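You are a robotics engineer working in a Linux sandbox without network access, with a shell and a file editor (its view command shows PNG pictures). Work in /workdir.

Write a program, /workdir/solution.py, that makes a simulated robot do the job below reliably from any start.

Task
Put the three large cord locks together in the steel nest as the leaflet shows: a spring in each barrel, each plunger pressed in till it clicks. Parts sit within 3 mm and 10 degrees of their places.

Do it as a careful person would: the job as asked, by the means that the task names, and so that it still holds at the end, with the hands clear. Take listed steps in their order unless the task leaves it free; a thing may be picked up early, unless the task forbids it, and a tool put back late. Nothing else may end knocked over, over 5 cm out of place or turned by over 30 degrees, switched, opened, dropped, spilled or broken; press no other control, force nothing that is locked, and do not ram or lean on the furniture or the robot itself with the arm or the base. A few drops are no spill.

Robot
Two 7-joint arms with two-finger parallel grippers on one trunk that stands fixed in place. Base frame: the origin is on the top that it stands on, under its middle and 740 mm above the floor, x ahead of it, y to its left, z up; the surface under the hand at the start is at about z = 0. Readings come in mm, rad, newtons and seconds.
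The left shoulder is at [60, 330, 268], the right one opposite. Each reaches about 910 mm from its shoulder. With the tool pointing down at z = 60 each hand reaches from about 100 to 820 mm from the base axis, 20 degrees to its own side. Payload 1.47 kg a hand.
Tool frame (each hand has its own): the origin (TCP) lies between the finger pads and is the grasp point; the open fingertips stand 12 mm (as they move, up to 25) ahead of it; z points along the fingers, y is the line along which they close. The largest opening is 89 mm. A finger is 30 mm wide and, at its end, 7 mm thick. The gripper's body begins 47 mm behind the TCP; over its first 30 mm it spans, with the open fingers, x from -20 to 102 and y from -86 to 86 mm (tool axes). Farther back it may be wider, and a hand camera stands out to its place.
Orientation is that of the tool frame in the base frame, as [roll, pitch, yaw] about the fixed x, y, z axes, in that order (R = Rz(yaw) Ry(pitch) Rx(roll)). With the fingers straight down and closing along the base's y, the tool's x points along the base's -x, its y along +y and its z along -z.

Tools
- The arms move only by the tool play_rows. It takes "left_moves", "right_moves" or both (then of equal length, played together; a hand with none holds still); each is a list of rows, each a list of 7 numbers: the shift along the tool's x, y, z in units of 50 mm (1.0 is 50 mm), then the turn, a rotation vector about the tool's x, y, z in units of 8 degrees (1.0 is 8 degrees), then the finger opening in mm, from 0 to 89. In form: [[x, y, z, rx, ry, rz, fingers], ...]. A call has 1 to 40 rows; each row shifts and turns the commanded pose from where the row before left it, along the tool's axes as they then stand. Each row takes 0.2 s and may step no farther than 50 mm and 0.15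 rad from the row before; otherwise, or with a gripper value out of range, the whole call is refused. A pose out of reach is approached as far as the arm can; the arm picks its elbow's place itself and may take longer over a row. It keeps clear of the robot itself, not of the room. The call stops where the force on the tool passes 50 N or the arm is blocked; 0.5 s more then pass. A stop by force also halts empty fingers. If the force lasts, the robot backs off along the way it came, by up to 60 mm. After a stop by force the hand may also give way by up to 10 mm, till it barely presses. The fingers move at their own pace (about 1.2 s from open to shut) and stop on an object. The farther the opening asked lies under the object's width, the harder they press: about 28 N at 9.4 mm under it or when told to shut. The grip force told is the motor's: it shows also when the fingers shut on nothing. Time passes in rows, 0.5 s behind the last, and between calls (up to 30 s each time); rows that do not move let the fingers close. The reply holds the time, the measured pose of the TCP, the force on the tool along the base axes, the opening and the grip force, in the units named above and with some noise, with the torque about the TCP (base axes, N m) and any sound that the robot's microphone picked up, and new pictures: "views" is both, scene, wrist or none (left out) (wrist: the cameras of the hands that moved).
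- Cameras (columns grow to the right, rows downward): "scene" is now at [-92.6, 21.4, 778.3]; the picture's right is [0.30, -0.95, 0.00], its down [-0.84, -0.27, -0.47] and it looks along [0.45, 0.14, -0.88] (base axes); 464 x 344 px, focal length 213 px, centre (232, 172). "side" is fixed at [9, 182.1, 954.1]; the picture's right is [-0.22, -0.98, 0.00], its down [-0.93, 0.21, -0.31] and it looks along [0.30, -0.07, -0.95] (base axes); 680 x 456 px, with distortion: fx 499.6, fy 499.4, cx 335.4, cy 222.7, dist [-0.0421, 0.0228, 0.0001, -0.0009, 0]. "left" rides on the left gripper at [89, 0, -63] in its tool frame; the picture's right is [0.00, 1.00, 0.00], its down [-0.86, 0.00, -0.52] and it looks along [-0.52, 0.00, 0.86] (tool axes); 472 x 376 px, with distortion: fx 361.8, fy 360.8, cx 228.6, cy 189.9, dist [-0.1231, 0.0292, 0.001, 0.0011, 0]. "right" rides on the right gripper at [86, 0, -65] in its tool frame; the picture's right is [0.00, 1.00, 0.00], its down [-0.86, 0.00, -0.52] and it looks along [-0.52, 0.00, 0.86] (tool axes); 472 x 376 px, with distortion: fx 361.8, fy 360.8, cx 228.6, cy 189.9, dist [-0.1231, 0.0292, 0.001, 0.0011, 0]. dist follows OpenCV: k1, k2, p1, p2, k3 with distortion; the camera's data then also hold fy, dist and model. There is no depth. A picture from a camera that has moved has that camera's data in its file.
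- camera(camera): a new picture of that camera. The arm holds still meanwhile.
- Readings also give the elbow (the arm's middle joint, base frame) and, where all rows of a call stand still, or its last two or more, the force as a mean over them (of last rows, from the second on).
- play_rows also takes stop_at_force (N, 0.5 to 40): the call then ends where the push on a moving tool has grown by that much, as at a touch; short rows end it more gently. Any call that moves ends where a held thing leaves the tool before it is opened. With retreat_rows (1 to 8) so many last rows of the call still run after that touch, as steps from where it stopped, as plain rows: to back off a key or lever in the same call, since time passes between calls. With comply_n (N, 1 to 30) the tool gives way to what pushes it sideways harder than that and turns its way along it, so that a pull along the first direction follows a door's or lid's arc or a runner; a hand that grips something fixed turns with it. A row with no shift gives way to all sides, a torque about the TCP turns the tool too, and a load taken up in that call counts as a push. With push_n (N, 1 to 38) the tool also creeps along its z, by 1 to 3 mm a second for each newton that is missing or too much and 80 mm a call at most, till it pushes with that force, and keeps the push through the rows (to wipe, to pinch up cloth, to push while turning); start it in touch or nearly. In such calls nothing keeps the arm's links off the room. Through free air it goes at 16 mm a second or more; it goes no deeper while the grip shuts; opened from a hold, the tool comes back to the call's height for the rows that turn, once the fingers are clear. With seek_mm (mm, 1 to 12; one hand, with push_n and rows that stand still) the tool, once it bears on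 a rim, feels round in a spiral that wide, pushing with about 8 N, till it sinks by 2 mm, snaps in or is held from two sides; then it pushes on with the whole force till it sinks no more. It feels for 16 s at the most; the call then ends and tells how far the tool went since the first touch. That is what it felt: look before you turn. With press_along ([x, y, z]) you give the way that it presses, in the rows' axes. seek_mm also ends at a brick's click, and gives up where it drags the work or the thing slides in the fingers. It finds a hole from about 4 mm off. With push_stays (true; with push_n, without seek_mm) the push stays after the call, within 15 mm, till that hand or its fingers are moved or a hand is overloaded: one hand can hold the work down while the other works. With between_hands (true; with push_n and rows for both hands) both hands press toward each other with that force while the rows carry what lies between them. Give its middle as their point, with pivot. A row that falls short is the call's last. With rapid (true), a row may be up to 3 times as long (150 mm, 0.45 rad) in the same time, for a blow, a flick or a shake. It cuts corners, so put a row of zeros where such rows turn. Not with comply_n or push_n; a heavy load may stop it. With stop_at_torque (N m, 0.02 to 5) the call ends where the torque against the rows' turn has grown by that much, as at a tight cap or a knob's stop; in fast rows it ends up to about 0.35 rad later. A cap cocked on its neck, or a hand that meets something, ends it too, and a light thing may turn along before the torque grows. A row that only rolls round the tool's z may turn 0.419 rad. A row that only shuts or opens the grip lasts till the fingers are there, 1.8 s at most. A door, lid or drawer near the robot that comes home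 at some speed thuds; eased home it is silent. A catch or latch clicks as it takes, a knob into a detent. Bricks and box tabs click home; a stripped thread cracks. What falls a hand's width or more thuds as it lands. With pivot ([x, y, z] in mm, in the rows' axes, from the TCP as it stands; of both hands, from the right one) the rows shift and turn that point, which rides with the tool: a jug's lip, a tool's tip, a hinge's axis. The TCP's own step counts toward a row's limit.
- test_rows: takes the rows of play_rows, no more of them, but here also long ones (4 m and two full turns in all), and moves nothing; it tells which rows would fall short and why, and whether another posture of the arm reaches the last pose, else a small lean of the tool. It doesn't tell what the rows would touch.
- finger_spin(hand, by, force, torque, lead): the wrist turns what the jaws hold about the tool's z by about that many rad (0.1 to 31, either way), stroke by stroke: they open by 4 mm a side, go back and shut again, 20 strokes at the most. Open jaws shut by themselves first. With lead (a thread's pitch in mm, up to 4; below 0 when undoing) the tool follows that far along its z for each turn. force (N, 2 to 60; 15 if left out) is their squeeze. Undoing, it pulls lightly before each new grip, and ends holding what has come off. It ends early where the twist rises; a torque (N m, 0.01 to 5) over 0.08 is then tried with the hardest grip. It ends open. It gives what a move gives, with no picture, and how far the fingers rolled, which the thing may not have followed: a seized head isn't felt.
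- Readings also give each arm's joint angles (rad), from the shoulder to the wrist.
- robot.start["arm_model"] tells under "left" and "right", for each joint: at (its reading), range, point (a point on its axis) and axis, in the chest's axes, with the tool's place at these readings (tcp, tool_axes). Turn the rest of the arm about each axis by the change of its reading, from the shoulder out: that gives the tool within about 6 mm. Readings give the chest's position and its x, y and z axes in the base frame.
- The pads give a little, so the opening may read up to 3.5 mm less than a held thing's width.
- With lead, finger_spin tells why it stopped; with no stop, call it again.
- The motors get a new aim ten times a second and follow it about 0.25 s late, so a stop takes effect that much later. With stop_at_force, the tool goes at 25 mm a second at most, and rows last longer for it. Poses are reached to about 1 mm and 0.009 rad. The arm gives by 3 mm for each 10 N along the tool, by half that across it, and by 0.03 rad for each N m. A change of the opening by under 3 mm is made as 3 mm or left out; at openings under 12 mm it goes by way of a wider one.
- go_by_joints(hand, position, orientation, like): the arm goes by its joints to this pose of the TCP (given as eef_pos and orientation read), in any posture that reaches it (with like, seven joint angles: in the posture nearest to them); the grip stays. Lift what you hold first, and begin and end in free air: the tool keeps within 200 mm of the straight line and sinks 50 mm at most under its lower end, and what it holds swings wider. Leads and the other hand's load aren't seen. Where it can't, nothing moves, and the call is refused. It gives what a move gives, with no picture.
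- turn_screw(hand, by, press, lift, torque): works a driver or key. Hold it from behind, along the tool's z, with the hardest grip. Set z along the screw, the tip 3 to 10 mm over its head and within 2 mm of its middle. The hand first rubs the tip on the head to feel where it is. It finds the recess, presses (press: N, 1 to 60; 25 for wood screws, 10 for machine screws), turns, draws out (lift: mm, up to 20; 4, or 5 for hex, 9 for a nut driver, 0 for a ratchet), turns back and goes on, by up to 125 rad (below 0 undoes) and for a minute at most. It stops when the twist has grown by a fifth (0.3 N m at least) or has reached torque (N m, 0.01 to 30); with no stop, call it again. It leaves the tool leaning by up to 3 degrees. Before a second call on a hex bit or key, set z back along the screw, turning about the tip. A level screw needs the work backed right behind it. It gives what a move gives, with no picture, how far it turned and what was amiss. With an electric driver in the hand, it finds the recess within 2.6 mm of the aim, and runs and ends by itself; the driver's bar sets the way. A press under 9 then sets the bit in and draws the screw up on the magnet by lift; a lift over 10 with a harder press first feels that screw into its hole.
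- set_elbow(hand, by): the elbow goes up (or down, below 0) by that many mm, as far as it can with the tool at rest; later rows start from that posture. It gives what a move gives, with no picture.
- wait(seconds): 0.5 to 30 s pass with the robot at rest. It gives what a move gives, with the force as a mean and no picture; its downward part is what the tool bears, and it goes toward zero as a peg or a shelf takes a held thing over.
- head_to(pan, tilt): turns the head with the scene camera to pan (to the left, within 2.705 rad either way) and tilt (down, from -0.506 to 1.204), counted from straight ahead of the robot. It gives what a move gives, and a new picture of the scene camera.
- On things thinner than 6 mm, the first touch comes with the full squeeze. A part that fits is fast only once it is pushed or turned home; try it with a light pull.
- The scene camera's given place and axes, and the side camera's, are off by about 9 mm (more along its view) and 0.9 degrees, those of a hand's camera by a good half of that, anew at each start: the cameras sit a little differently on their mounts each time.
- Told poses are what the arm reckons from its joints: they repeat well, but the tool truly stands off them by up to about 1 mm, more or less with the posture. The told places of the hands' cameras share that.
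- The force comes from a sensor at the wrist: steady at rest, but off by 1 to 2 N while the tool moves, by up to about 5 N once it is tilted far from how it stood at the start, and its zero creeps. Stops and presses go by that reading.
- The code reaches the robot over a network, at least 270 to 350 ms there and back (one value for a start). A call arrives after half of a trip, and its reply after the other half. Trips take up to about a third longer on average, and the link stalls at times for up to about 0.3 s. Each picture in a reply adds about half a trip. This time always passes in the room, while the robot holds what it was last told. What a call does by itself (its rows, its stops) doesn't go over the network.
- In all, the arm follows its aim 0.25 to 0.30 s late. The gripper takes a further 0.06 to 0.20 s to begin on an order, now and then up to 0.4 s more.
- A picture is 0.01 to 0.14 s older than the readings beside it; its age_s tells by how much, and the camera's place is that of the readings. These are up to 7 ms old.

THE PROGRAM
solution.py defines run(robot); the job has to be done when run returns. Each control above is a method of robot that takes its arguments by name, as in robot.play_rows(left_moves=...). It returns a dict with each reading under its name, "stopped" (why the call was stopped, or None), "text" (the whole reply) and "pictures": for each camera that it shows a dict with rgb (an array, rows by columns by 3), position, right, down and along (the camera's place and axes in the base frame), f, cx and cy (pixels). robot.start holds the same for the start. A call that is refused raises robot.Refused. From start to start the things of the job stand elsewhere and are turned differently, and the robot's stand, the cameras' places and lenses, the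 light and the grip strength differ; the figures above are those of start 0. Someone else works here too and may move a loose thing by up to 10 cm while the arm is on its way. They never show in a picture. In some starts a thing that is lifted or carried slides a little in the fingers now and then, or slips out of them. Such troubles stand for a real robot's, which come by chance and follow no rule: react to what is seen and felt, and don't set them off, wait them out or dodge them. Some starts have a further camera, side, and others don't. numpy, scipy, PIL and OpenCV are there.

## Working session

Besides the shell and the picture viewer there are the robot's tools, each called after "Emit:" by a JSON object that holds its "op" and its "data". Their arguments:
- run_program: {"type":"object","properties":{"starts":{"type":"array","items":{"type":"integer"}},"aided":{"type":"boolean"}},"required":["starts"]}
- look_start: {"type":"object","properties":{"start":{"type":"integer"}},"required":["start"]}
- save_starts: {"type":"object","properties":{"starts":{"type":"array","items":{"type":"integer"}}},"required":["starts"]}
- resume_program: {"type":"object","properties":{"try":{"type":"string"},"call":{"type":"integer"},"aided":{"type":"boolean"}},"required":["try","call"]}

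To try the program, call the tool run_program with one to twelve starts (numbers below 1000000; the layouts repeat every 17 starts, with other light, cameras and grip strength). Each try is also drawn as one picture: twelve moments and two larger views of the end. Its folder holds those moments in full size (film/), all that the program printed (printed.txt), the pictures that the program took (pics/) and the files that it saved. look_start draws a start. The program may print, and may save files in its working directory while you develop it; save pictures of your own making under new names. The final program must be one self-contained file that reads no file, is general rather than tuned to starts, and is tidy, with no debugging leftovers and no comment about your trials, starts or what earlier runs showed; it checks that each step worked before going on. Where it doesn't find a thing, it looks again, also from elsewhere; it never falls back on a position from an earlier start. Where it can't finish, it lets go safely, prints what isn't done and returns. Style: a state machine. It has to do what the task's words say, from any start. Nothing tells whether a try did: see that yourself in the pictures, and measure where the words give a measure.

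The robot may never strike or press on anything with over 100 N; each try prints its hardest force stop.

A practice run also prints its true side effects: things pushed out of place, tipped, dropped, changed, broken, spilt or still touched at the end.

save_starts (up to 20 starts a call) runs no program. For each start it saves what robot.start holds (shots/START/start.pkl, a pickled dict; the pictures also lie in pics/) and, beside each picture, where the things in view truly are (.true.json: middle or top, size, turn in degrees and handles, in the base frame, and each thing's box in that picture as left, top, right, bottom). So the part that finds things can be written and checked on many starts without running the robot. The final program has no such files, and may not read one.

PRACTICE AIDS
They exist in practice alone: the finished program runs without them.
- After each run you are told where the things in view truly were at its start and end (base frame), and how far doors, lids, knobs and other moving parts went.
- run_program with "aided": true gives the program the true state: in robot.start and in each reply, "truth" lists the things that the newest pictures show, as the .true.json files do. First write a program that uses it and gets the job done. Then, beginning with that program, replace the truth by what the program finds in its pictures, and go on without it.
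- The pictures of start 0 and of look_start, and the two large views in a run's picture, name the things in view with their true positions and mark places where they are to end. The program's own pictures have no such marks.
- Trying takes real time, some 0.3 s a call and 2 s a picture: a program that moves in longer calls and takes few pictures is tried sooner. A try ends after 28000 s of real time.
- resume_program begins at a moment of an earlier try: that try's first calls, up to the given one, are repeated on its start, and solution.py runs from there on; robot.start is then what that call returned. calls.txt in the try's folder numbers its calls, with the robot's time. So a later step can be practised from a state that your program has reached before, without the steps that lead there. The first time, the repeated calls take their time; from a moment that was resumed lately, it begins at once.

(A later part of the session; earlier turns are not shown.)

```bash
cd /workdir && cat src/60_hand.py src/65_measure.py src/dev.py
```

```text
# ---------------------------------------------------------------- moving a hand

LINK_MARGIN, PALM_MARGIN, TRAVEL_MARGIN = 14.0, 4.0, 10.0
TRAVEL_FLOOR = Box(np.eye(4), centred(4000), centred(4000), (-500, 38), 0)
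BALL = 1.1 * unit(np.array([p for p in itertools.product((-1, 0, 1), repeat=3) if any(p)], float))


def tool_spheres(opening, load=None):
    """Spheres round the gripper, and round the part that it holds, in the tool frame."""
    spheres = [PALM_SPHERES + [0, 0, 0, PALM_MARGIN], finger_spheres(round(opening, 1))]
    if load:
        along = np.outer([0.2, 0.5, 0.8], UP) * load.shape.height
        spheres.append(np.c_[apply(load.in_tool, along), np.full(3, load.shape.length / 2 + 1)])
    return np.vstack(spheres)


def raised(pose, height):
    return shift(z=height) @ pose


@dataclass
class Load:
    shape: Shape
    in_tool: np.ndarray
    width: float


class Hand:
    """One arm with its gripper and camera. `readings` is shared by both hands and always holds the newest."""

    def __init__(self, robot, side, readings):
        self.robot, self.side, self.readings = robot, side, readings
        self.arm = Arm(robot.start, side)
        self.aim, self.grip, self.load = self.pose, FULL_OPENING, None
        self.mount = inv(self.pose) @ View(robot.start["pictures"][side]).told
        self.correction, self.calibrated = np.eye(4), False
        self.other = self.rest_posture = None
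        self.idle_force = np.zeros(3)
        self.foot = Box(shift(*self.arm.shoulder[:2]), centred(110), centred(110), (0, 230), 15)

    @property
    def pose(self):
        turn = Rotation.from_euler("xyz", self.readings[self.side + "_orientation"]).as_matrix()
        return frame(turn, self.readings[self.side + "_eef_pos"])

    @property
    def q(self):
        return np.array(self.readings[self.side + "_joint angles"])

    @property
    def opening(self):
        return float(np.clip(self.readings[self.side + "_gripper_width"], 0, FULL_OPENING))

    @property
    def force(self):
        return np.array(self.readings[self.side + "_force"])

    @property
    def spheres(self):
        return tool_spheres(self.opening, self.load)

    def body(self, q):
        """Spheres round the whole arm in a posture, in the base frame."""
        fingers = [(0, y * (self.opening / 2 + 12), z, 30) for y in (-1, 1) for z in (0, -45)]
        return np.column_stack(self.arm.spheres(q, np.vstack([PALM_SPHERES, fingers])))

    # ---- commands

    def call(self, control, **arguments):
        try:
            reply = getattr(self.robot, control)(**arguments)
        except self.robot.Refused as refusal:
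            raise Setback(f"{control} was refused: {refusal}") from refusal
        self.readings.update(reply)
        return reply

    def glide(self, goal, step=35.0, **options):
        """Move the tool along a straight line, `step` mm a row; gives the reply."""
        start = self.aim
        distance, angle = gap_between(start, goal)
        count = max(1, math.ceil(max(distance / step, angle / 0.12)))
        poses = [between(start, goal, k / count) for k in range(count + 1)]
        moves = [inv(a) @ b for a, b in zip(poses, poses[1:])]
        rows = [np.r_[move[:3, 3] / 50, to_rotvec(move[:3, :3]) / rad(8), self.grip].tolist() for move in moves]
        for first in range(0, count, 40):
            reply = self.call("play_rows", **{self.side + "_moves": rows[first:first + 40]}, **options)
            self.aim = poses[min(first + 40, count)]
            if reply["stopped"]:
                share = (self.pose - start)[:3, 3] @ (goal - start)[:3, 3] / max(distance, 1e-3) ** 2
                self.aim = between(start, goal, np.clip(share, 0, 1))
                if gap_between(self.pose, self.aim)[0] > 3:
                    self.aim = self.pose
                break
        return reply

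    def move(self, goal, step=35.0):
        """A glide through free air, which has to arrive."""
        reply = self.glide(goal, step)
        self.check_arrival(goal, reply["stopped"])

    def feel(self, goal, force, step):
        """Glide until the tool meets something; tells whether it did."""
        stopped = self.glide(goal, step, stop_at_force=force)["stopped"]
        if not stopped and self.load:
            self.check_load()
        return bool(stopped)

    def lean(self, depth, spot):
        """Bear down by so much more, steering against the arm's sideways give; gives the reply."""
        aside = 0.5 * (spot - self.pose[:2, 3]) + 0.12 * (self.force - self.idle_force)[:2]
        return self.glide(shift(*np.clip(aside, -1, 1), -depth) @ self.aim)

    def check_arrival(self, goal, stopped):
        distance, angle = gap_between(self.pose, goal)
        if stopped or distance > 4 or angle > 0.05:
            self.aim = self.pose
            self.check_load()
            raise Setback(f"the {self.side} hand did not arrive: {stopped or 'it fell short'}")

    def check_load(self):
        if self.load and self.opening < self.load.width - 4.5:
            raise Setback(f"the {self.load.shape.name} has slipped out")

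    def set_fingers(self, opening):
        if opening != self.grip:
            self.grip = float(opening)
            self.glide(self.aim)

    def swing(self, q):
        goal = self.arm.pose(q)
        reply = self.call("go_by_joints", hand=self.side, position=goal[:3, 3].tolist(), like=q.tolist(),
                          orientation=Rotation.from_matrix(goal[:3, :3]).as_euler("xyz").tolist())
        self.aim = goal
        self.check_arrival(goal, reply["stopped"])

    def look(self):
        view = View(self.call("camera", camera=self.side)["pictures"][self.side], self)
        arms = np.vstack([self.other.body(self.other.q), self.body(self.q)[:13]])
        view.robot_solids = [s[:3] + s[3] * BALL for s in arms] + [b.corners for b in (*TRUNK, self.foot, self.other.foot)]
        if self.load:
            view.load_solids = self.load.shape.at(view.tool @ self.load.in_tool)
        return view

    # ---- planning

    def obstacles(self, boxes, other_posture=None):
        other = self.other.body(self.other.q if other_posture is None else other_posture)
        return Obstacles([*boxes, self.other.foot], other + [0, 0, 0, 15])

    def link_room(self, q, obstacles):
        """The room that postures leave round the arm's links, and between the gripper and its own arm."""
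        centres, radii = self.arm.spheres(q, np.vstack([PALM_SPHERES, (0, 0, -10, 45)]))
        links = len(LINK_SPHERES)
        room = obstacles.room(centres[..., 2:links, :], radii[2:links] + LINK_MARGIN)
        to_self = norm(centres[..., links:, None, :] - centres[..., None, :15, :]) - radii[links:, None] - radii[:15]
        to_foot = Obstacles([self.foot]).room(centres[..., 13:, :], radii[13:])
        return np.minimum(np.minimum(room, to_foot), to_self.min((-1, -2)) - 8)

    def posture_for(self, poses, obstacles):
        """The best posture at the first pose from which the arm can glide through the others, and its cost."""
        q, swivel = self.arm.postures(poses[0])
        cost = self.arm.awkwardness(q, swivel) + 0.15 * np.abs(q - self.q).max(1, initial=0)
        order = np.argsort(cost)[:120]
        q, cost = q[order], cost[order]
        room = self.link_room(q, obstacles) if len(q) else cost
        cost = np.where(room > 0, cost + 0.02 * np.maximum(25 - room, 0), np.inf)
        for _ in range(3):
            if not np.isfinite(cost).any():
                break
            best = cost.argmin()
            if self.can_glide(q[best], poses[1:], obstacles):
                return q[best], cost[best]
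            cost[np.abs(q - q[best]).max(1) < 0.25] = np.inf
        return None, np.inf

    def can_glide(self, q, poses, obstacles):
        for pose in poses:
            path = self.arm.follow(q, pose)
            if path is None or abs(path[-1, 6]) > 2.85 or self.link_room(path, obstacles).min() < 0:
                return False
            q = path[-1]
        return True

    def can_swing(self, a, b, obstacles, for_tool):
        """Whether the straight line between two postures is free; ends that lie near things may be left and met."""
        span = np.abs(b - a).max()
        share = np.linspace(0, 1, 3 + int(span / 0.04))
        path = a + share[:, None] * (b - a)
        centres, radii = self.arm.spheres(path, self.spheres)
        links = len(LINK_SPHERES)
        for room, margin in ((for_tool.room(centres[:, links:], radii[links:]), TRAVEL_MARGIN),
                             (self.link_room(path, obstacles), 0)):
            ease = np.minimum(room[0] + 25 * span * share, room[-1] + 25 * span * (1 - share))
            if (room < np.minimum(margin, ease - 2)).any():
                return False
        return True

    def swing_in_parts(self, goal):
        """Swing along the straight line in joints, in pieces so short that the tool's way bends little."""
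        start = self.q
        places = self.arm.links(start + np.linspace(0, 1, 11)[:, None] * (goal - start))[1][:, 6]
        bend = norm(places - np.linspace(places[0], places[-1], 11)).max()
        sag = min(places[0, 2], places[-1, 2]) - places[:, 2].min()
        if bend > 110 or sag > 25:
            self.swing_in_parts((start + goal) / 2)
            self.swing_in_parts(goal)
        else:
            self.swing(goal)

    def travel(self, goal, boxes):
        """Go to a posture, by way of others where the direct way is not free."""
        start = self.q
        if np.abs(goal - start).max() < 0.02:
            return
        obstacles, for_tool = self.obstacles(boxes), self.obstacles([*boxes, TRAVEL_FLOOR])
        chance, middle = np.random.default_rng(0), (start + goal) / 2
        back = np.eye(7)[1] * -self.arm.sign[1]
        routes = [[], *([middle + lift * back] for lift in (0.12, 0.25, 0.45)),
                  *([start + lift * back, goal + lift * back] for lift in (0.15, 0.3, 0.5, 0.7))]
        for spread in np.linspace(0.1, 0.8, 150):
            stray = chance.normal(0, spread, 7) * [1, 0.5, 0.6, 0.7, 0.6, 0.7, 0.5] + 0.5 * spread * back
            routes += [[middle + stray], [start + stray, goal + stray]]
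        for route in routes:
            if route:
                centres, radii = self.arm.spheres(np.array(route), self.spheres)
                room = np.minimum(for_tool.room(centres[:, len(LINK_SPHERES):], radii[len(LINK_SPHERES):]) - TRAVEL_MARGIN,
                                  self.link_room(np.array(route), obstacles))
                if room.min() < 0 or self.arm.room_to_limits(np.array(route)).min() < 0.15:
                    continue
            stops = [start, *route, goal]
            if all(self.can_swing(a, b, obstacles, for_tool) for a, b in zip(stops, stops[1:])):
                for stop in stops[1:]:
                    self.swing_in_parts(stop)
                return
        raise Setback(f"no free way for the {self.side} arm")

    def viewing_pose(self, point, distance, yaw, tilt):
        """The tool's pose with the camera aimed at a point, `tilt` away from straight down."""
        axis = self.mount[:3, 2]
        turn = tool_turn(yaw, math.atan2(-axis[0], axis[2]) - tilt)
        return frame(turn, point - turn @ (self.mount[:3, 3] + distance * axis))


def tool_room(pose, spheres, obstacles):
    return obstacles.room(apply(pose, spheres[:, :3]), spheres[:, 3])


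# ---------------------------------------------------------------- close measurements

def calibrate(hand, views, nest):
    """Find how the camera truly sits, from the outlines of the fingers and of the nest; gives the nest's pose."""
    sights = []
    for k, view in enumerate(views):
        own = 10 + 4 * k

        def fingers(x, view=view, own=own):
            return [apply(inv(hand.mount @ twist(x)), solid) for solid in finger_solids(view.opening + x[own])]

        def roots(x, view=view):
            return [apply(inv(hand.mount @ twist(x)), corners((-25, 25), (-90, 90), (-50, tip_reach(view.opening) - 34)))]

        def top(x, view=view, own=own):
            pose = shift(*x[own + 1:own + 4]) @ nest @ planar(*x[6:10])
            return [apply(inv(view.told @ twist(x)) @ pose, NEST_RIM)]

        sights += [Sight(view, CUE_DARK, fingers, roots), Sight(view, CUE_STEEL, top, fingers)]
    spread = np.r_[(4,) * 3, (0.01,) * 3, 8, 8, 0.03, 1, (0.3, 0.4, 0.4, 0.4) * len(views)]
    x = fit(sights, np.zeros(len(spread)), spread, (24, 18, 12, 8, 5, 3, 2, 1.5))
    if min(sight.match for sight in sights) < 0.5:
        raise Setback(f"the {hand.side} camera could not be aligned")
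    hand.correction, hand.calibrated = twist(x), True
    return nest @ planar(*x[6:10])


def measure_nest(view, bench):
    """Refresh the nest's pose from a close picture: each posture of an arm sees it a little differently."""
    to_camera = inv(view.pose) @ bench.nest
    hidden = [apply(inv(view.pose), s) for s in bench.covers(view)]
    sight = Sight(view, CUE_STEEL, lambda x: [apply(to_camera @ planar(*x), NEST_RIM)], lambda x: hidden)
    x = fit([sight], np.zeros(4), (0.7, 0.7, 0.004, 0.4), (6, 4, 2, 1.5))
    if sight.hits > 50 and sight.match > 0.5:
        bench.nest = bench.nest @ planar(*x)


def measure_load(view, load, behind):
    """How the held part sits in the fingers, and the share of its outline that was found."""
    pinch = shift(z=tip_reach(load.width) - FINGER_ROUNDING)

    def attempt(slide):
        def in_tool(x):
            return pinch @ twist(x + slide) @ inv(pinch) @ load.in_tool

        sights = part_sights(view, load.shape, lambda x: view.tool @ in_tool(x), 6, view.finger_solids(), behind)
        x = fit(sights, np.zeros(6), (0.5, 0.1, 0.5, 0.01, 0.02, 0.08), (6, 4, 2, 1.5))
        return in_tool(x), sum(sight.hits for sight in sights) / max(sum(sight.marks for sight in sights), 20)

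    return attempt(np.zeros(6))


def measure_seat(view, bench, pocket, shape):
    """How far above its place a part in the nest shows, and the share of its outline that was found."""
    pose = bench.nest @ bench.stacks[pocket][shape]
    rim = (NEST_TOP if shape is BARREL else MOUTH) - POCKET_FLOOR
    sunk = apply(bench.pocket(pocket), prism((21, 16, 0), (21, 16, rim)))
    others = [solid for solid in bench.dark_solids() if norm((solid.mean(0) - pose[:3, 3])[:2]) > 5]
    sights = part_sights(view, shape, lambda x: pose @ twist(x), 6, view.finger_solids(), [sunk, *others])
    x = fit(sights, np.zeros(6), (0.3, 0.3, 3, 0.004, 0.004, 0.03), (8, 5, 3, 2, 1.5))
    return x[2], sum(sight.hits for sight in sights) / max(sum(sight.marks for sight in sights), 15)




# ================= development only
import pickle, time, os, traceback, io
_run = run
LOG, SNAPS = [], {}
RESUME = None    # (run folder, call)
HOOK = None      # an experiment to run in place of the resumed state


class Recorder:
    def __init__(self, robot):
        self._robot, self.start, self.Refused = robot, robot.start, robot.Refused

    def __getattr__(self, name):
        def call(**arguments):
            try:
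                reply = getattr(self._robot, name)(**arguments)
            except self.Refused as refusal:
                LOG.append((name, arguments, str(refusal)))
                raise
            LOG.append((name, arguments, reply))
            if reply.get("stopped") and "changed by as much" not in reply["stopped"]:
                print(f"   [call {len(LOG)} stopped: {reply['stopped']}]")
            if reply.get("heard"):
                print(f"   [call {len(LOG)} heard: {reply['heard']}]")
            return reply
        return call


class _Saver(pickle.Pickler):
    def persistent_id(self, obj):
        if isinstance(obj, Recorder):
            return "@robot"
        if isinstance(obj, Shape):
            return obj.name.upper()
        if isinstance(obj, type) and globals().get(obj.__name__) is obj and obj.__module__ == Job.__module__:
            return obj.__name__
        if isinstance(obj, np.ndarray) and obj.ndim == 3 and obj.shape[0] > 100:
            return "@none"


def _load(data, robot):
    loader = pickle.Unpickler(io.BytesIO(data))
    loader.persistent_load = lambda key: {"@robot": robot, "@none": None}[key] if key[0] == "@" else globals()[key]
    return loader.load()


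def _trace(name):
    inner = getattr(Job, name)

    def state(self):
        plan = self.plan
        buffer = io.BytesIO()
        _Saver(buffer).dump(self)
        SNAPS.setdefault(len(LOG), (name, buffer.getvalue()))
        what = (f" {plan.hand.side} {plan.part} cost {plan.cost:.1f}/{plan.grasp.cost:.1f} tilt {np.degrees(np.arccos(-plan.grasp.pose[2, 2])):.0f}"
                f"{' STAGED' * bool(plan.target.resting)} pocket {self.pocket}") if name == "approach" else ""
        if name != "choose":
            print(f"== {name} call {len(LOG)} t={self.hands[0].readings['time_s']:.0f}{what}", flush=True)
        following = inner(self)
        if name == "survey":
            print("   loose:", "; ".join(map(str, self.bench.loose)), "puzzles", np.round(self.bench.puzzles).tolist())
        return following
    state.__name__ = name
    setattr(Job, name, state)


for _name in ("locate survey choose approach take carry set_down insert check_seat press search recover finish inspect "
              "extract give_up").split():
    if hasattr(Job, _name):
        _trace(_name)


def run(robot):
    np.set_printoptions(precision=2, suppress=True, linewidth=160)
    recorder, start = Recorder(robot), robot.start
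    try:
        if RESUME:
            folder = "/workdir/runs/" + RESUME[0]
            start, old = pickle.load(open(folder + "/log.pkl", "rb"))
            LOG.extend(old[:RESUME[1]])
            name, data = pickle.load(open(folder + "/snaps.pkl", "rb"))[RESUME[1]]
            job = _load(data, recorder)
            if HOOK:
                name = HOOK(job)
            if name:
                job.locate = getattr(job, name)
                job.run()
        else:
            _run(recorder)
    except Exception:
        print("CRASH", traceback.format_exc())
    finally:
        if getattr(robot, "replay", False) is not True:
            pickle.dump((start, LOG), open("log.pkl", "wb"))
            pickle.dump(SNAPS, open("snaps.pkl", "wb"))
```

```bash
cd /workdir && cat src/00_head.py src/10_geom.py src/25_shapes.py src/30_view.py
```

```text
"""Assemble three cord locks in the steel nest: barrels, then springs, then plungers pressed till they click.

Lengths are in mm and angles in rad. Poses are 4 x 4 matrices in the robot's base frame unless named otherwise.
"""
import itertools
import math
from dataclasses import dataclass, replace
from functools import cached_property, lru_cache

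import cv2
import numpy as np
from scipy import ndimage
from scipy.spatial.transform import Rotation

SIDES = ("left", "right")
UP = np.array([0.0, 0.0, 1.0])
rad = math.radians


class Setback(Exception):
    """A step did not work; the state machine looks again and retries."""


# ---------------------------------------------------------------- geometry

def axis_turn(angle, i, j):
    m = np.zeros(np.shape(angle) + (3, 3))
    m[..., 3 - i - j, 3 - i - j] = 1
    m[..., i, i] = m[..., j, j] = np.cos(angle)
    m[..., j, i] = np.sin(angle)
    m[..., i, j] = -np.sin(angle)
    return m


def rot_x(angle):
    return axis_turn(angle, 1, 2)


def rot_y(angle):
    return axis_turn(angle, 2, 0)


def rot_z(angle):
    return axis_turn(angle, 0, 1)


def from_rotvec(vector):
    return cv2.Rodrigues(np.asarray(vector, float))[0]


def to_rotvec(matrix):
    return cv2.Rodrigues(np.ascontiguousarray(matrix))[0].ravel()


def wrap(angle):
    return (angle + np.pi) % (2 * np.pi) - np.pi


def norm(v):
    return np.linalg.norm(v, axis=-1)


def unit(v):
    return v / (norm(v)[..., None] + 1e-12)


def frame(turn=np.eye(3), place=(0, 0, 0)):
    pose = np.eye(4)
    pose[:3, :3], pose[:3, 3] = turn, place
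    return pose


def shift(x=0.0, y=0.0, z=0.0):
    return frame(place=(x, y, z))


def planar(x, y, yaw, z=0.0):
    return frame(rot_z(yaw), (x, y, z))


def twist(six):
    """The pose given by a shift and a rotation vector."""
    return frame(from_rotvec(six[3:6]), six[:3])


def inv(pose):
    return frame(pose[:3, :3].T, -pose[:3, :3].T @ pose[:3, 3])


def apply(pose, points):
    return np.asarray(points, float) @ pose[:3, :3].T + pose[:3, 3]


def yaw_of(pose):
    return math.atan2(pose[1, 0], pose[0, 0])


def gap_between(a, b):
    """Distance and angle from one pose to another."""
    return norm(a[:3, 3] - b[:3, 3]), norm(to_rotvec(a[:3, :3].T @ b[:3, :3]))


def between(a, b, share):
    turn = a[:3, :3] @ from_rotvec(share * to_rotvec(a[:3, :3].T @ b[:3, :3]))
    return frame(turn, a[:3, 3] + share * (b[:3, 3] - a[:3, 3]))


def tool_turn(yaw, pitch=0.0):
    """Fingers down. Yaw is the heading from the camera to the fingers; pitch raises the camera's side."""
    return rot_z(yaw) @ rot_y(pitch) @ np.diag([-1.0, 1.0, -1.0])


def oblong(length, width, z, radius):
    """A level loop: a rectangle with round corners."""
    t = np.linspace(0, np.pi / 2, 7)
    q = np.stack([length / 2 - radius + radius * np.cos(t), width / 2 - radius + radius * np.sin(t)], 1)
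    return np.c_[np.vstack([q, q[::-1] * [-1, 1], -q, q[::-1] * [1, -1]]), np.full(28, float(z))]


def oval(length, width, z, power=2.5):
    """A level loop: an ellipse, squarer for powers above two."""
    t = np.linspace(0, 2 * np.pi, 32, endpoint=False)
    radius = (np.abs(np.cos(t)) ** power + np.abs(np.sin(t)) ** power) ** (-1 / power)
    return np.c_[length / 2 * radius * np.cos(t), width / 2 * radius * np.sin(t), np.full(32, float(z))]


def prism(*loops):
    return np.vstack([oval(*loop) for loop in loops])


def corners(xs, ys, zs):
    return np.array(list(itertools.product(xs, ys, zs)), float)


# ---------------------------------------------------------------- the parts and the obstacles

NEST_LENGTH, NEST_WIDTH, NEST_TOP = 169.3, 43.7, 20.0
POCKET_PITCH, POCKET_FLOOR = 42.0, 6.0
RACK_TOP = 18.0
LEAFLET_WIDTH, LEAFLET_HEIGHT, LEAFLET_DEPTH, LEAFLET_LEAN = 420.0, 265.0, 193.0, rad(30)

# Weights on red, green and blue that make a thing brighter than what lies round it.
CUE_STEEL = (-0.5, 0.0, 1.0)
CUE_BLUE = (-0.7, -0.3, 0.6)
CUE_DARK = (-0.5, -0.5, 0.0)
CUE_HOLLOW = (0.0, -0.5, -0.5)


class Box:
    """An obstacle, with the margin to keep from it."""

    def __init__(self, pose, xs, ys, zs, margin):
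        self.corners = apply(pose, corners(xs, ys, zs))
        self.pose = frame(pose[:3, :3], self.corners.mean(0))
        self.half, self.margin = np.ptp([xs, ys, zs], axis=1) / 2, margin

    def with_margin(self, margin):
        return Box(self.pose, *np.c_[-self.half, self.half], margin)

    def spans(self, point, border=0.0):
        """Whether a point lies over or under the box."""
        return (np.abs(apply(inv(self.pose), point)[:2]) < self.half[:2] - border).all()

    def grown(self, by):
        return apply(self.pose, corners(*np.c_[-self.half - by, self.half + by]))


def centred(size):
    return -size / 2, size / 2


class Obstacles:
    def __init__(self, boxes, spheres=np.zeros((0, 4))):
        backs = [inv(box.pose) for box in boxes] + [shift(*-sphere[:3]) for sphere in spheres]
        self.backs = np.vstack([back[:3] for back in backs])
        self.halves = np.vstack([[box.half for box in boxes], np.zeros((len(spheres), 3))]).ravel()
        self.margins = np.r_[[box.margin for box in boxes], spheres[:, 3]]

    def room(self, centres, radii):
        """The least gap between a set of spheres and the obstacles, margins taken off."""
        outside = np.maximum(np.abs(centres @ self.backs[:, :3].T + self.backs[:, 3]) - self.halves, 0) ** 2
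        gaps = np.sqrt(outside[..., 0::3] + outside[..., 1::3] + outside[..., 2::3]) - self.margins
        return (gaps.min(-1) - radii).min(-1)


class Shape:
    """A kind of part. Its frame has the foot at the origin, z up as assembled and x along the oval's length."""

    def __init__(self, name, solids, cue, bite, station, slopes=(0, 0), openings=()):
        self.name, self.solids, self.cue, self.openings = name, solids, cue, openings
        self.bite = bite          # how far the fingers reach down a standing part
        self.station = station    # how far from its top a lying part is pinched
        points = np.vstack(solids)
        self.length, self.width, self.height = np.ptp(points, axis=0)
        turns = {"upright": np.eye(3), "inverted": rot_x(np.pi),
                 "flat": rot_y(np.pi / 2 - slopes[0]) @ rot_z(np.pi / 2), "edge": rot_y(np.pi / 2 - slopes[1])}
        self.rests = {}
        for rest, turn in turns.items():
            middle = turn @ UP * self.height / 2
            self.rests[rest] = frame(turn, (-middle[0], -middle[1], -(points @ turn.T)[:, 2].min()))

    def at(self, pose):
        return [apply(pose, solid) for solid in self.solids]

    def box(self, pose, margin=1.0):
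        return Box(pose, centred(self.length), centred(self.width), (0, self.height), margin)


def barrel_openings():
    """The mouth, the two slots and the four cord holes: each one's rim and the way it faces."""
    slot = corners([9.75], (-1.5, 1.5), (20, 30))
    x, z, _ = oval(7.3, 7.3, 0, 2).T
    holes = [np.c_[x, 7.32 * (1 - np.abs(x / 9.85) ** 2.5) ** 0.4, z + level] for level in (18, 28)]
    sides = [(slot, np.array([1, 0, 0]))] + [(hole, np.array([0, 1, 0])) for hole in holes]
    return [(oval(12.8, 9.2, 34.9), UP)] + sides + [(rim * [-1, -1, 1], -facing) for rim, facing in sides]


BARREL = Shape("barrel", [prism((17.1, 12.05, 0), (19.7, 14.65, 1.3), (19.7, 14.65, 35.05), (18, 12.95, 35.9))],
               CUE_BLUE, bite=11.0, station=5.0, openings=barrel_openings())
SPRING = Shape("spring", [prism((7.8, 7.8, 0, 2), (7.8, 7.8, 13.6, 2))], CUE_STEEL, bite=6.0, station=2.5)
PLUNGER = Shape("plunger", [prism((9.3, 6.1, 0), (11.65, 8.45, 1.2), (11.65, 8.45, 22.1)),
                            prism((17.8, 13.6, 22.1), (17.8, 13.6, 29.15), (15.2, 11, 30.45))],
                CUE_BLUE, bite=7.5, station=5.3, slopes=(rad(6.3), rad(8)))
LEAFLET_ORDER = (BARREL, SPRING, PLUNGER)
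MOUTH = POCKET_FLOOR + BARREL.height
BORE_FLOOR = POCKET_FLOOR + 4.7
SEATS = {BARREL: POCKET_FLOOR, SPRING: BORE_FLOOR, PLUNGER: BORE_FLOOR + SPRING.height}    # where each foot comes to rest


@dataclass(eq=False)
class Part:
    """A loose part: how it rests and where. A lying part's top points along the x of its spot."""
    shape: Shape
    rest: str
    spot: np.ndarray
    seen_from: float = math.inf

    @property
    def pose(self):
        return self.spot @ self.shape.rests[self.rest]

    @property
    def solids(self):
        return self.shape.at(self.pose)

    @property
    def middle(self):
        return apply(self.pose, UP * self.shape.height / 2)

    @property
    def lying(self):
        return self.rest in ("flat", "edge")

    def __str__(self):
        return f"{self.shape.name} ({self.rest}) at ({self.spot[0, 3]:.0f}, {self.spot[1, 3]:.0f})"


TRUNK = [Box(np.eye(4), centred(104), centred(104), (0, 90), 5), Box(np.eye(4), (-115, 80), centred(56), (85, 112), 4),
         Box(np.eye(4), (-130, 22), centred(56), (112, 900), 15)]
TABLE = Box(np.eye(4), centred(4000), centred(4000), (-500, 0), 0)
POCKET_RIM = oval(24.2, 17.7, 0)
NEST_RIM = oblong(NEST_LENGTH, NEST_WIDTH, NEST_TOP, 3.2)


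def leaflet_panels(pose, margin=6.0):
    """The two sides of the folded card; the pose lies on the middle of its front foot."""
    ridge = LEAFLET_HEIGHT * math.tan(LEAFLET_LEAN)
    back_lean = math.atan2(LEAFLET_DEPTH - ridge, LEAFLET_HEIGHT)
    return [Box(pose @ frame(rot_x(-lean), (0, foot, 0)), centred(LEAFLET_WIDTH), (0, 1),
                (0, LEAFLET_HEIGHT / math.cos(lean)), margin)
            for foot, lean in ((0, LEAFLET_LEAN), (LEAFLET_DEPTH, -back_lean))]


# ---------------------------------------------------------------- pictures and outline fitting

class View:
    """One picture with its lens. `told` is the camera's given pose and `pose` the corrected one."""

    def __init__(self, picture, hand=None):
        self.rgb = np.asarray(picture["rgb"], np.float32)
        axes = np.array([picture["right"], picture["down"], picture["along"]], float).T
        self.told = frame(Rotation.from_matrix(axes).as_matrix(), picture["position"])
        self.focal = np.array([picture["f"], picture.get("fy", picture["f"])], float)
        self.centre = np.array([picture["cx"], picture["cy"]], float)
        self.distortion = np.array(picture.get("dist", np.zeros(5)), float)
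        self.size = np.array(self.rgb.shape[1::-1])
        self.hand = hand
        self.opening = hand.opening if hand else None
        self.robot_solids, self.load_solids = [], []

    @property
    def pose(self):
        return self.told @ self.hand.correction if self.hand else self.told

    @property
    def tool(self):
        return self.told @ inv(self.hand.mount)

    def pixels(self, seen):
        """Pixels of points given in the camera's frame."""
        x, y = seen[..., 0] / seen[..., 2], seen[..., 1] / seen[..., 2]
        k1, k2, p1, p2, k3 = self.distortion
        r = x * x + y * y
        gain = 1 + r * (k1 + r * (k2 + r * k3))
        bent = [x * gain + 2 * p1 * x * y + p2 * (r + 2 * x * x), y * gain + p1 * (r + 2 * y * y) + 2 * p2 * x * y]
        return np.stack(bent, -1) * self.focal + self.centre

    def project(self, points):
        """Pixels of points in the base frame; those far out of view land at (-100, -100)."""
        seen = apply(inv(self.pose), points)
        ahead = seen[..., 2:] > np.maximum(norm(seen[..., :2])[..., None] / 1.8, 5)
        return np.where(ahead, self.pixels(np.where(ahead, seen, 1.0)), -100.0)

    def shows(self, points, border=5):
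        uv = self.project(points)
        return ((uv > border) & (uv < self.size - 1 - border)).all(-1)

    def on_level(self, uv, z):
        """Where the rays through these pixels meet the level z."""
        uv = np.asarray(uv, float)
        ray = np.concatenate([(uv - self.centre) / self.focal, np.ones_like(uv[..., :1])], -1)
        for _ in range(8):
            ray[..., :2] += (uv - self.pixels(ray)) / self.focal
        ray, eye = ray @ self.pose[:3, :3].T, self.pose[:3, 3]
        return eye + ray * (z - eye[2]) / np.minimum(ray[..., 2:], -0.02)

    def sample(self, image, points, outside=0.0):
        uv = self.project(points).astype(np.float32)
        flat = uv if uv.ndim == 3 else uv.reshape(1, -1, 2)
        values = cv2.remap(image.astype(np.float32), flat, None, cv2.INTER_LINEAR, borderValue=outside)
        return values.reshape(uv.shape[:-1] + image.shape[2:])

    def mask(self, solids, grow=0):
        """The pixels that convex solids in the base frame cover."""
        mask = np.zeros(self.rgb.shape[:2], np.uint8)
        for solid in solids:
            seen = apply(inv(self.pose), solid)
            if seen[:, 2].max() < 10:
                continue
            seen[:, 2] = np.maximum(seen[:, 2], 10)
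            polygon = hull_of(seen)[1] / HULL_SCALE
            t = np.linspace(0, 1, 12, endpoint=False)[:, None]
            rim = (polygon[:, None] * (1 - t) + np.roll(polygon, -1, 0)[:, None] * t).reshape(-1, 2)
            rim = rim / np.maximum(norm(rim)[:, None] / 1.8, 1)
            cv2.fillPoly(mask, [np.round(self.pixels(np.c_[rim, np.ones(len(rim))]) * 8).astype(np.int32)], 1, shift=3)
        if grow:
            mask = cv2.dilate(mask, cv2.getStructuringElement(cv2.MORPH_ELLIPSE, (2 * grow + 1,) * 2))
        return mask > 0

    def finger_solids(self):
        """What of its own gripper a hand's camera sees, in the base frame."""
        if not self.hand:
            return []
        half, tip = self.opening / 2, tip_reach(self.opening)
        roots = [corners((-17, 19), (s * half, s * (half + 45)), (tip - 38, tip - 60)) for s in (1, -1)]
        return [apply(self.tool, solid) for solid in finger_solids(self.opening) + roots]

    @cached_property
    def tones(self):
        """Logs of blue over green, red over green and green, each less that of the table's wood."""
        r, g, b = np.log(cv2.GaussianBlur(self.rgb, (0, 0), 0.7) + 8).transpose(2, 0, 1)
        tones = np.dstack([b - g, r - g, g])
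        wood = (b - g < -0.45) & (r - g > 0)
        return tones - (np.median(tones[wood], 0) if wood.mean() > 0.02 else np.float32([-0.7, 0.17, 5.0]))


HULL_SCALE = 360.0


def hull_of(seen):
    """Indices and undistorted picture places of the corners of a solid's outline."""
    flat = (seen[:, :2] / seen[:, 2:] * HULL_SCALE).astype(np.float32)
    order = cv2.convexHull(flat, returnPoints=False).ravel()
    return order, flat[order]


def depth_inside(polygon, points):
    edge = unit(np.roll(polygon, -1, 0) - polygon)
    return ((points[:, None] - polygon) * edge[:, ::-1] * [-1, 1]).sum(2).min(1)


def outline(view, solids, blockers):
    """Marks along the visible outline of convex solids: two corner indices, the share between, pixel and normal."""
    if min(solid[:, 2].min() for solid in solids) < 5:
        return [np.zeros(0)] * 5
    hulls = [hull_of(solid) for solid in solids]
    covers = [hull_of(solid)[1] for solid in blockers if solid[:, 2].min() > 5]
    marks, first = [], 0
    for k, (order, polygon) in enumerate(hulls):
        run = np.r_[0, np.cumsum(norm(np.roll(polygon, -1, 0) - polygon))]
        count = int(np.clip(run[-1] / 2.5, 12, 400))
        at = (np.arange(count) + 0.5) * run[-1] / count
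        edge = np.searchsorted(run, at) - 1
        i, j = order[edge], order[(edge + 1) % len(order)]
        a, b = solids[k][i], solids[k][j]
        share = (at - run[edge]) / (run[edge + 1] - run[edge])
        share = (share * a[:, 2] / (share * a[:, 2] + (1 - share) * b[:, 2]))[:, None]
        seen = a + share * (b - a)
        flat, uv = seen[:, :2] / seen[:, 2:] * HULL_SCALE, view.pixels(seen)
        normal = unit(view.pixels(seen + 0.01 * (b - a)) - uv)[:, ::-1] * [1, -1]
        keep = ((uv > 4) & (uv < view.size - 5)).all(1) & (norm(flat) < 1.2 * HULL_SCALE)
        for other, (_, polygon) in enumerate(hulls):
            if other != k:
                keep &= depth_inside(polygon, flat) < -1.5
        for polygon in covers:
            keep &= depth_inside(polygon, flat) < -3
        marks.append([v[keep] for v in (i + first, j + first, share, uv, normal)])
        first += len(solids[k])
    return [np.concatenate(v) for v in zip(*marks)]


def find_edges(cue, uv, normal, reach):
    """For each mark, how far out along its normal the cue drops, and by how much."""
    t = np.arange(-reach - 2.0, reach + 2.01, 0.5)
    line, side = uv[:, None] + t[:, None] * normal[:, None], (normal[:, ::-1] * [1, -1])[:, None]
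    profile = np.mean([cv2.remap(cue, (line + s * side).astype(np.float32), None, cv2.INTER_CUBIC,
                                 borderMode=cv2.BORDER_REPLICATE) for s in (-1, 0, 1)], 0)
    drop, t = (profile[:, :-4] + profile[:, 1:-3] - profile[:, 3:-1] - profile[:, 4:]) / 2, t[2:-2]
    inner = drop[:, 1:-1]
    peaks = inner * ((inner >= drop[:, :-2]) & (inner >= drop[:, 2:]) & (inner > 0))
    best, rows = np.argmax(peaks * np.exp(-(t[1:-1] / reach) ** 2), 1), np.arange(len(uv))
    before, peak, after = (drop[rows, best + k] for k in range(3))
    fine = np.clip(0.5 * (after - before) / np.maximum(2 * peak - before - after, 1e-6), -1, 1)
    return t[best + 1] + 0.5 * fine, peaks[rows, best]


class Sight:
    """An outline to look for: `solids` and `blockers` map the fit's parameters to solids in the camera's frame.

    The cue is a grey picture, or the weights on red, green and blue that make one, in which the thing is bright.
    """

    def __init__(self, view, cue, solids, blockers=lambda x: (), weight=1.0, contrast=8.0):
        self.view, self.solids, self.blockers = view, solids, blockers
        self.cue = np.float32(cue) if np.ndim(cue) == 2 else view.rgb @ np.float32(cue)
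        self.weight, self.contrast = weight, contrast
        self.marks = self.hits = 0

    @property
    def match(self):
        return self.hits / max(self.marks, 1)


def fit(sights, guess, spread, reaches):
    """The parameters that lay the outlines on the pictures' edges, with `spread` as the guess's uncertainty."""
    guess, spread = np.array(guess, float), np.array(spread, float)
    x, nudges = guess.copy(), np.diag(np.minimum(spread / 100, 1e-3))
    for reach in reaches:
        found = []
        for sight in sights:
            i, j, share, uv, normal = outline(sight.view, sight.solids(x), sight.blockers(x))
            sight.marks, sight.hits = len(uv), 0
            if len(uv):
                offset, drop = find_edges(sight.cue, uv, normal, reach)
                trust = sight.weight * np.clip(drop / sight.contrast - 0.5, 0, 1)
                sight.hits = int(((np.abs(offset) < 1) & (trust > 0)).sum())
                found.append((sight, i, j, share, uv + offset[:, None] * normal, normal, trust))
        if not found:
            break

        def misses(x):
            each = []
            for sight, i, j, share, uv, normal, _ in found:
                v = np.vstack(sight.solids(x))
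                each.append(((sight.view.pixels(v[i] + share * (v[j] - v[i])) - uv) * normal).sum(1))
            return np.concatenate(each)

        miss, trust = misses(x), np.concatenate([f[-1] for f in found])
        jacobian = np.stack([(misses(x + nudge) - miss) / nudge.sum() for nudge in nudges], 1)
        step = np.zeros(len(x))
        for scale in np.geomspace(reach, max(0.6, reach / 5), 6):
            weight = trust / (1 + ((miss + jacobian @ step) / scale) ** 2) ** 2
            step = -np.linalg.solve(jacobian.T @ (weight[:, None] * jacobian) + np.diag(spread ** -2),
                                    jacobian.T @ (weight * miss) + (x - guess) / spread ** 2)
        x = x + step
    return x
```

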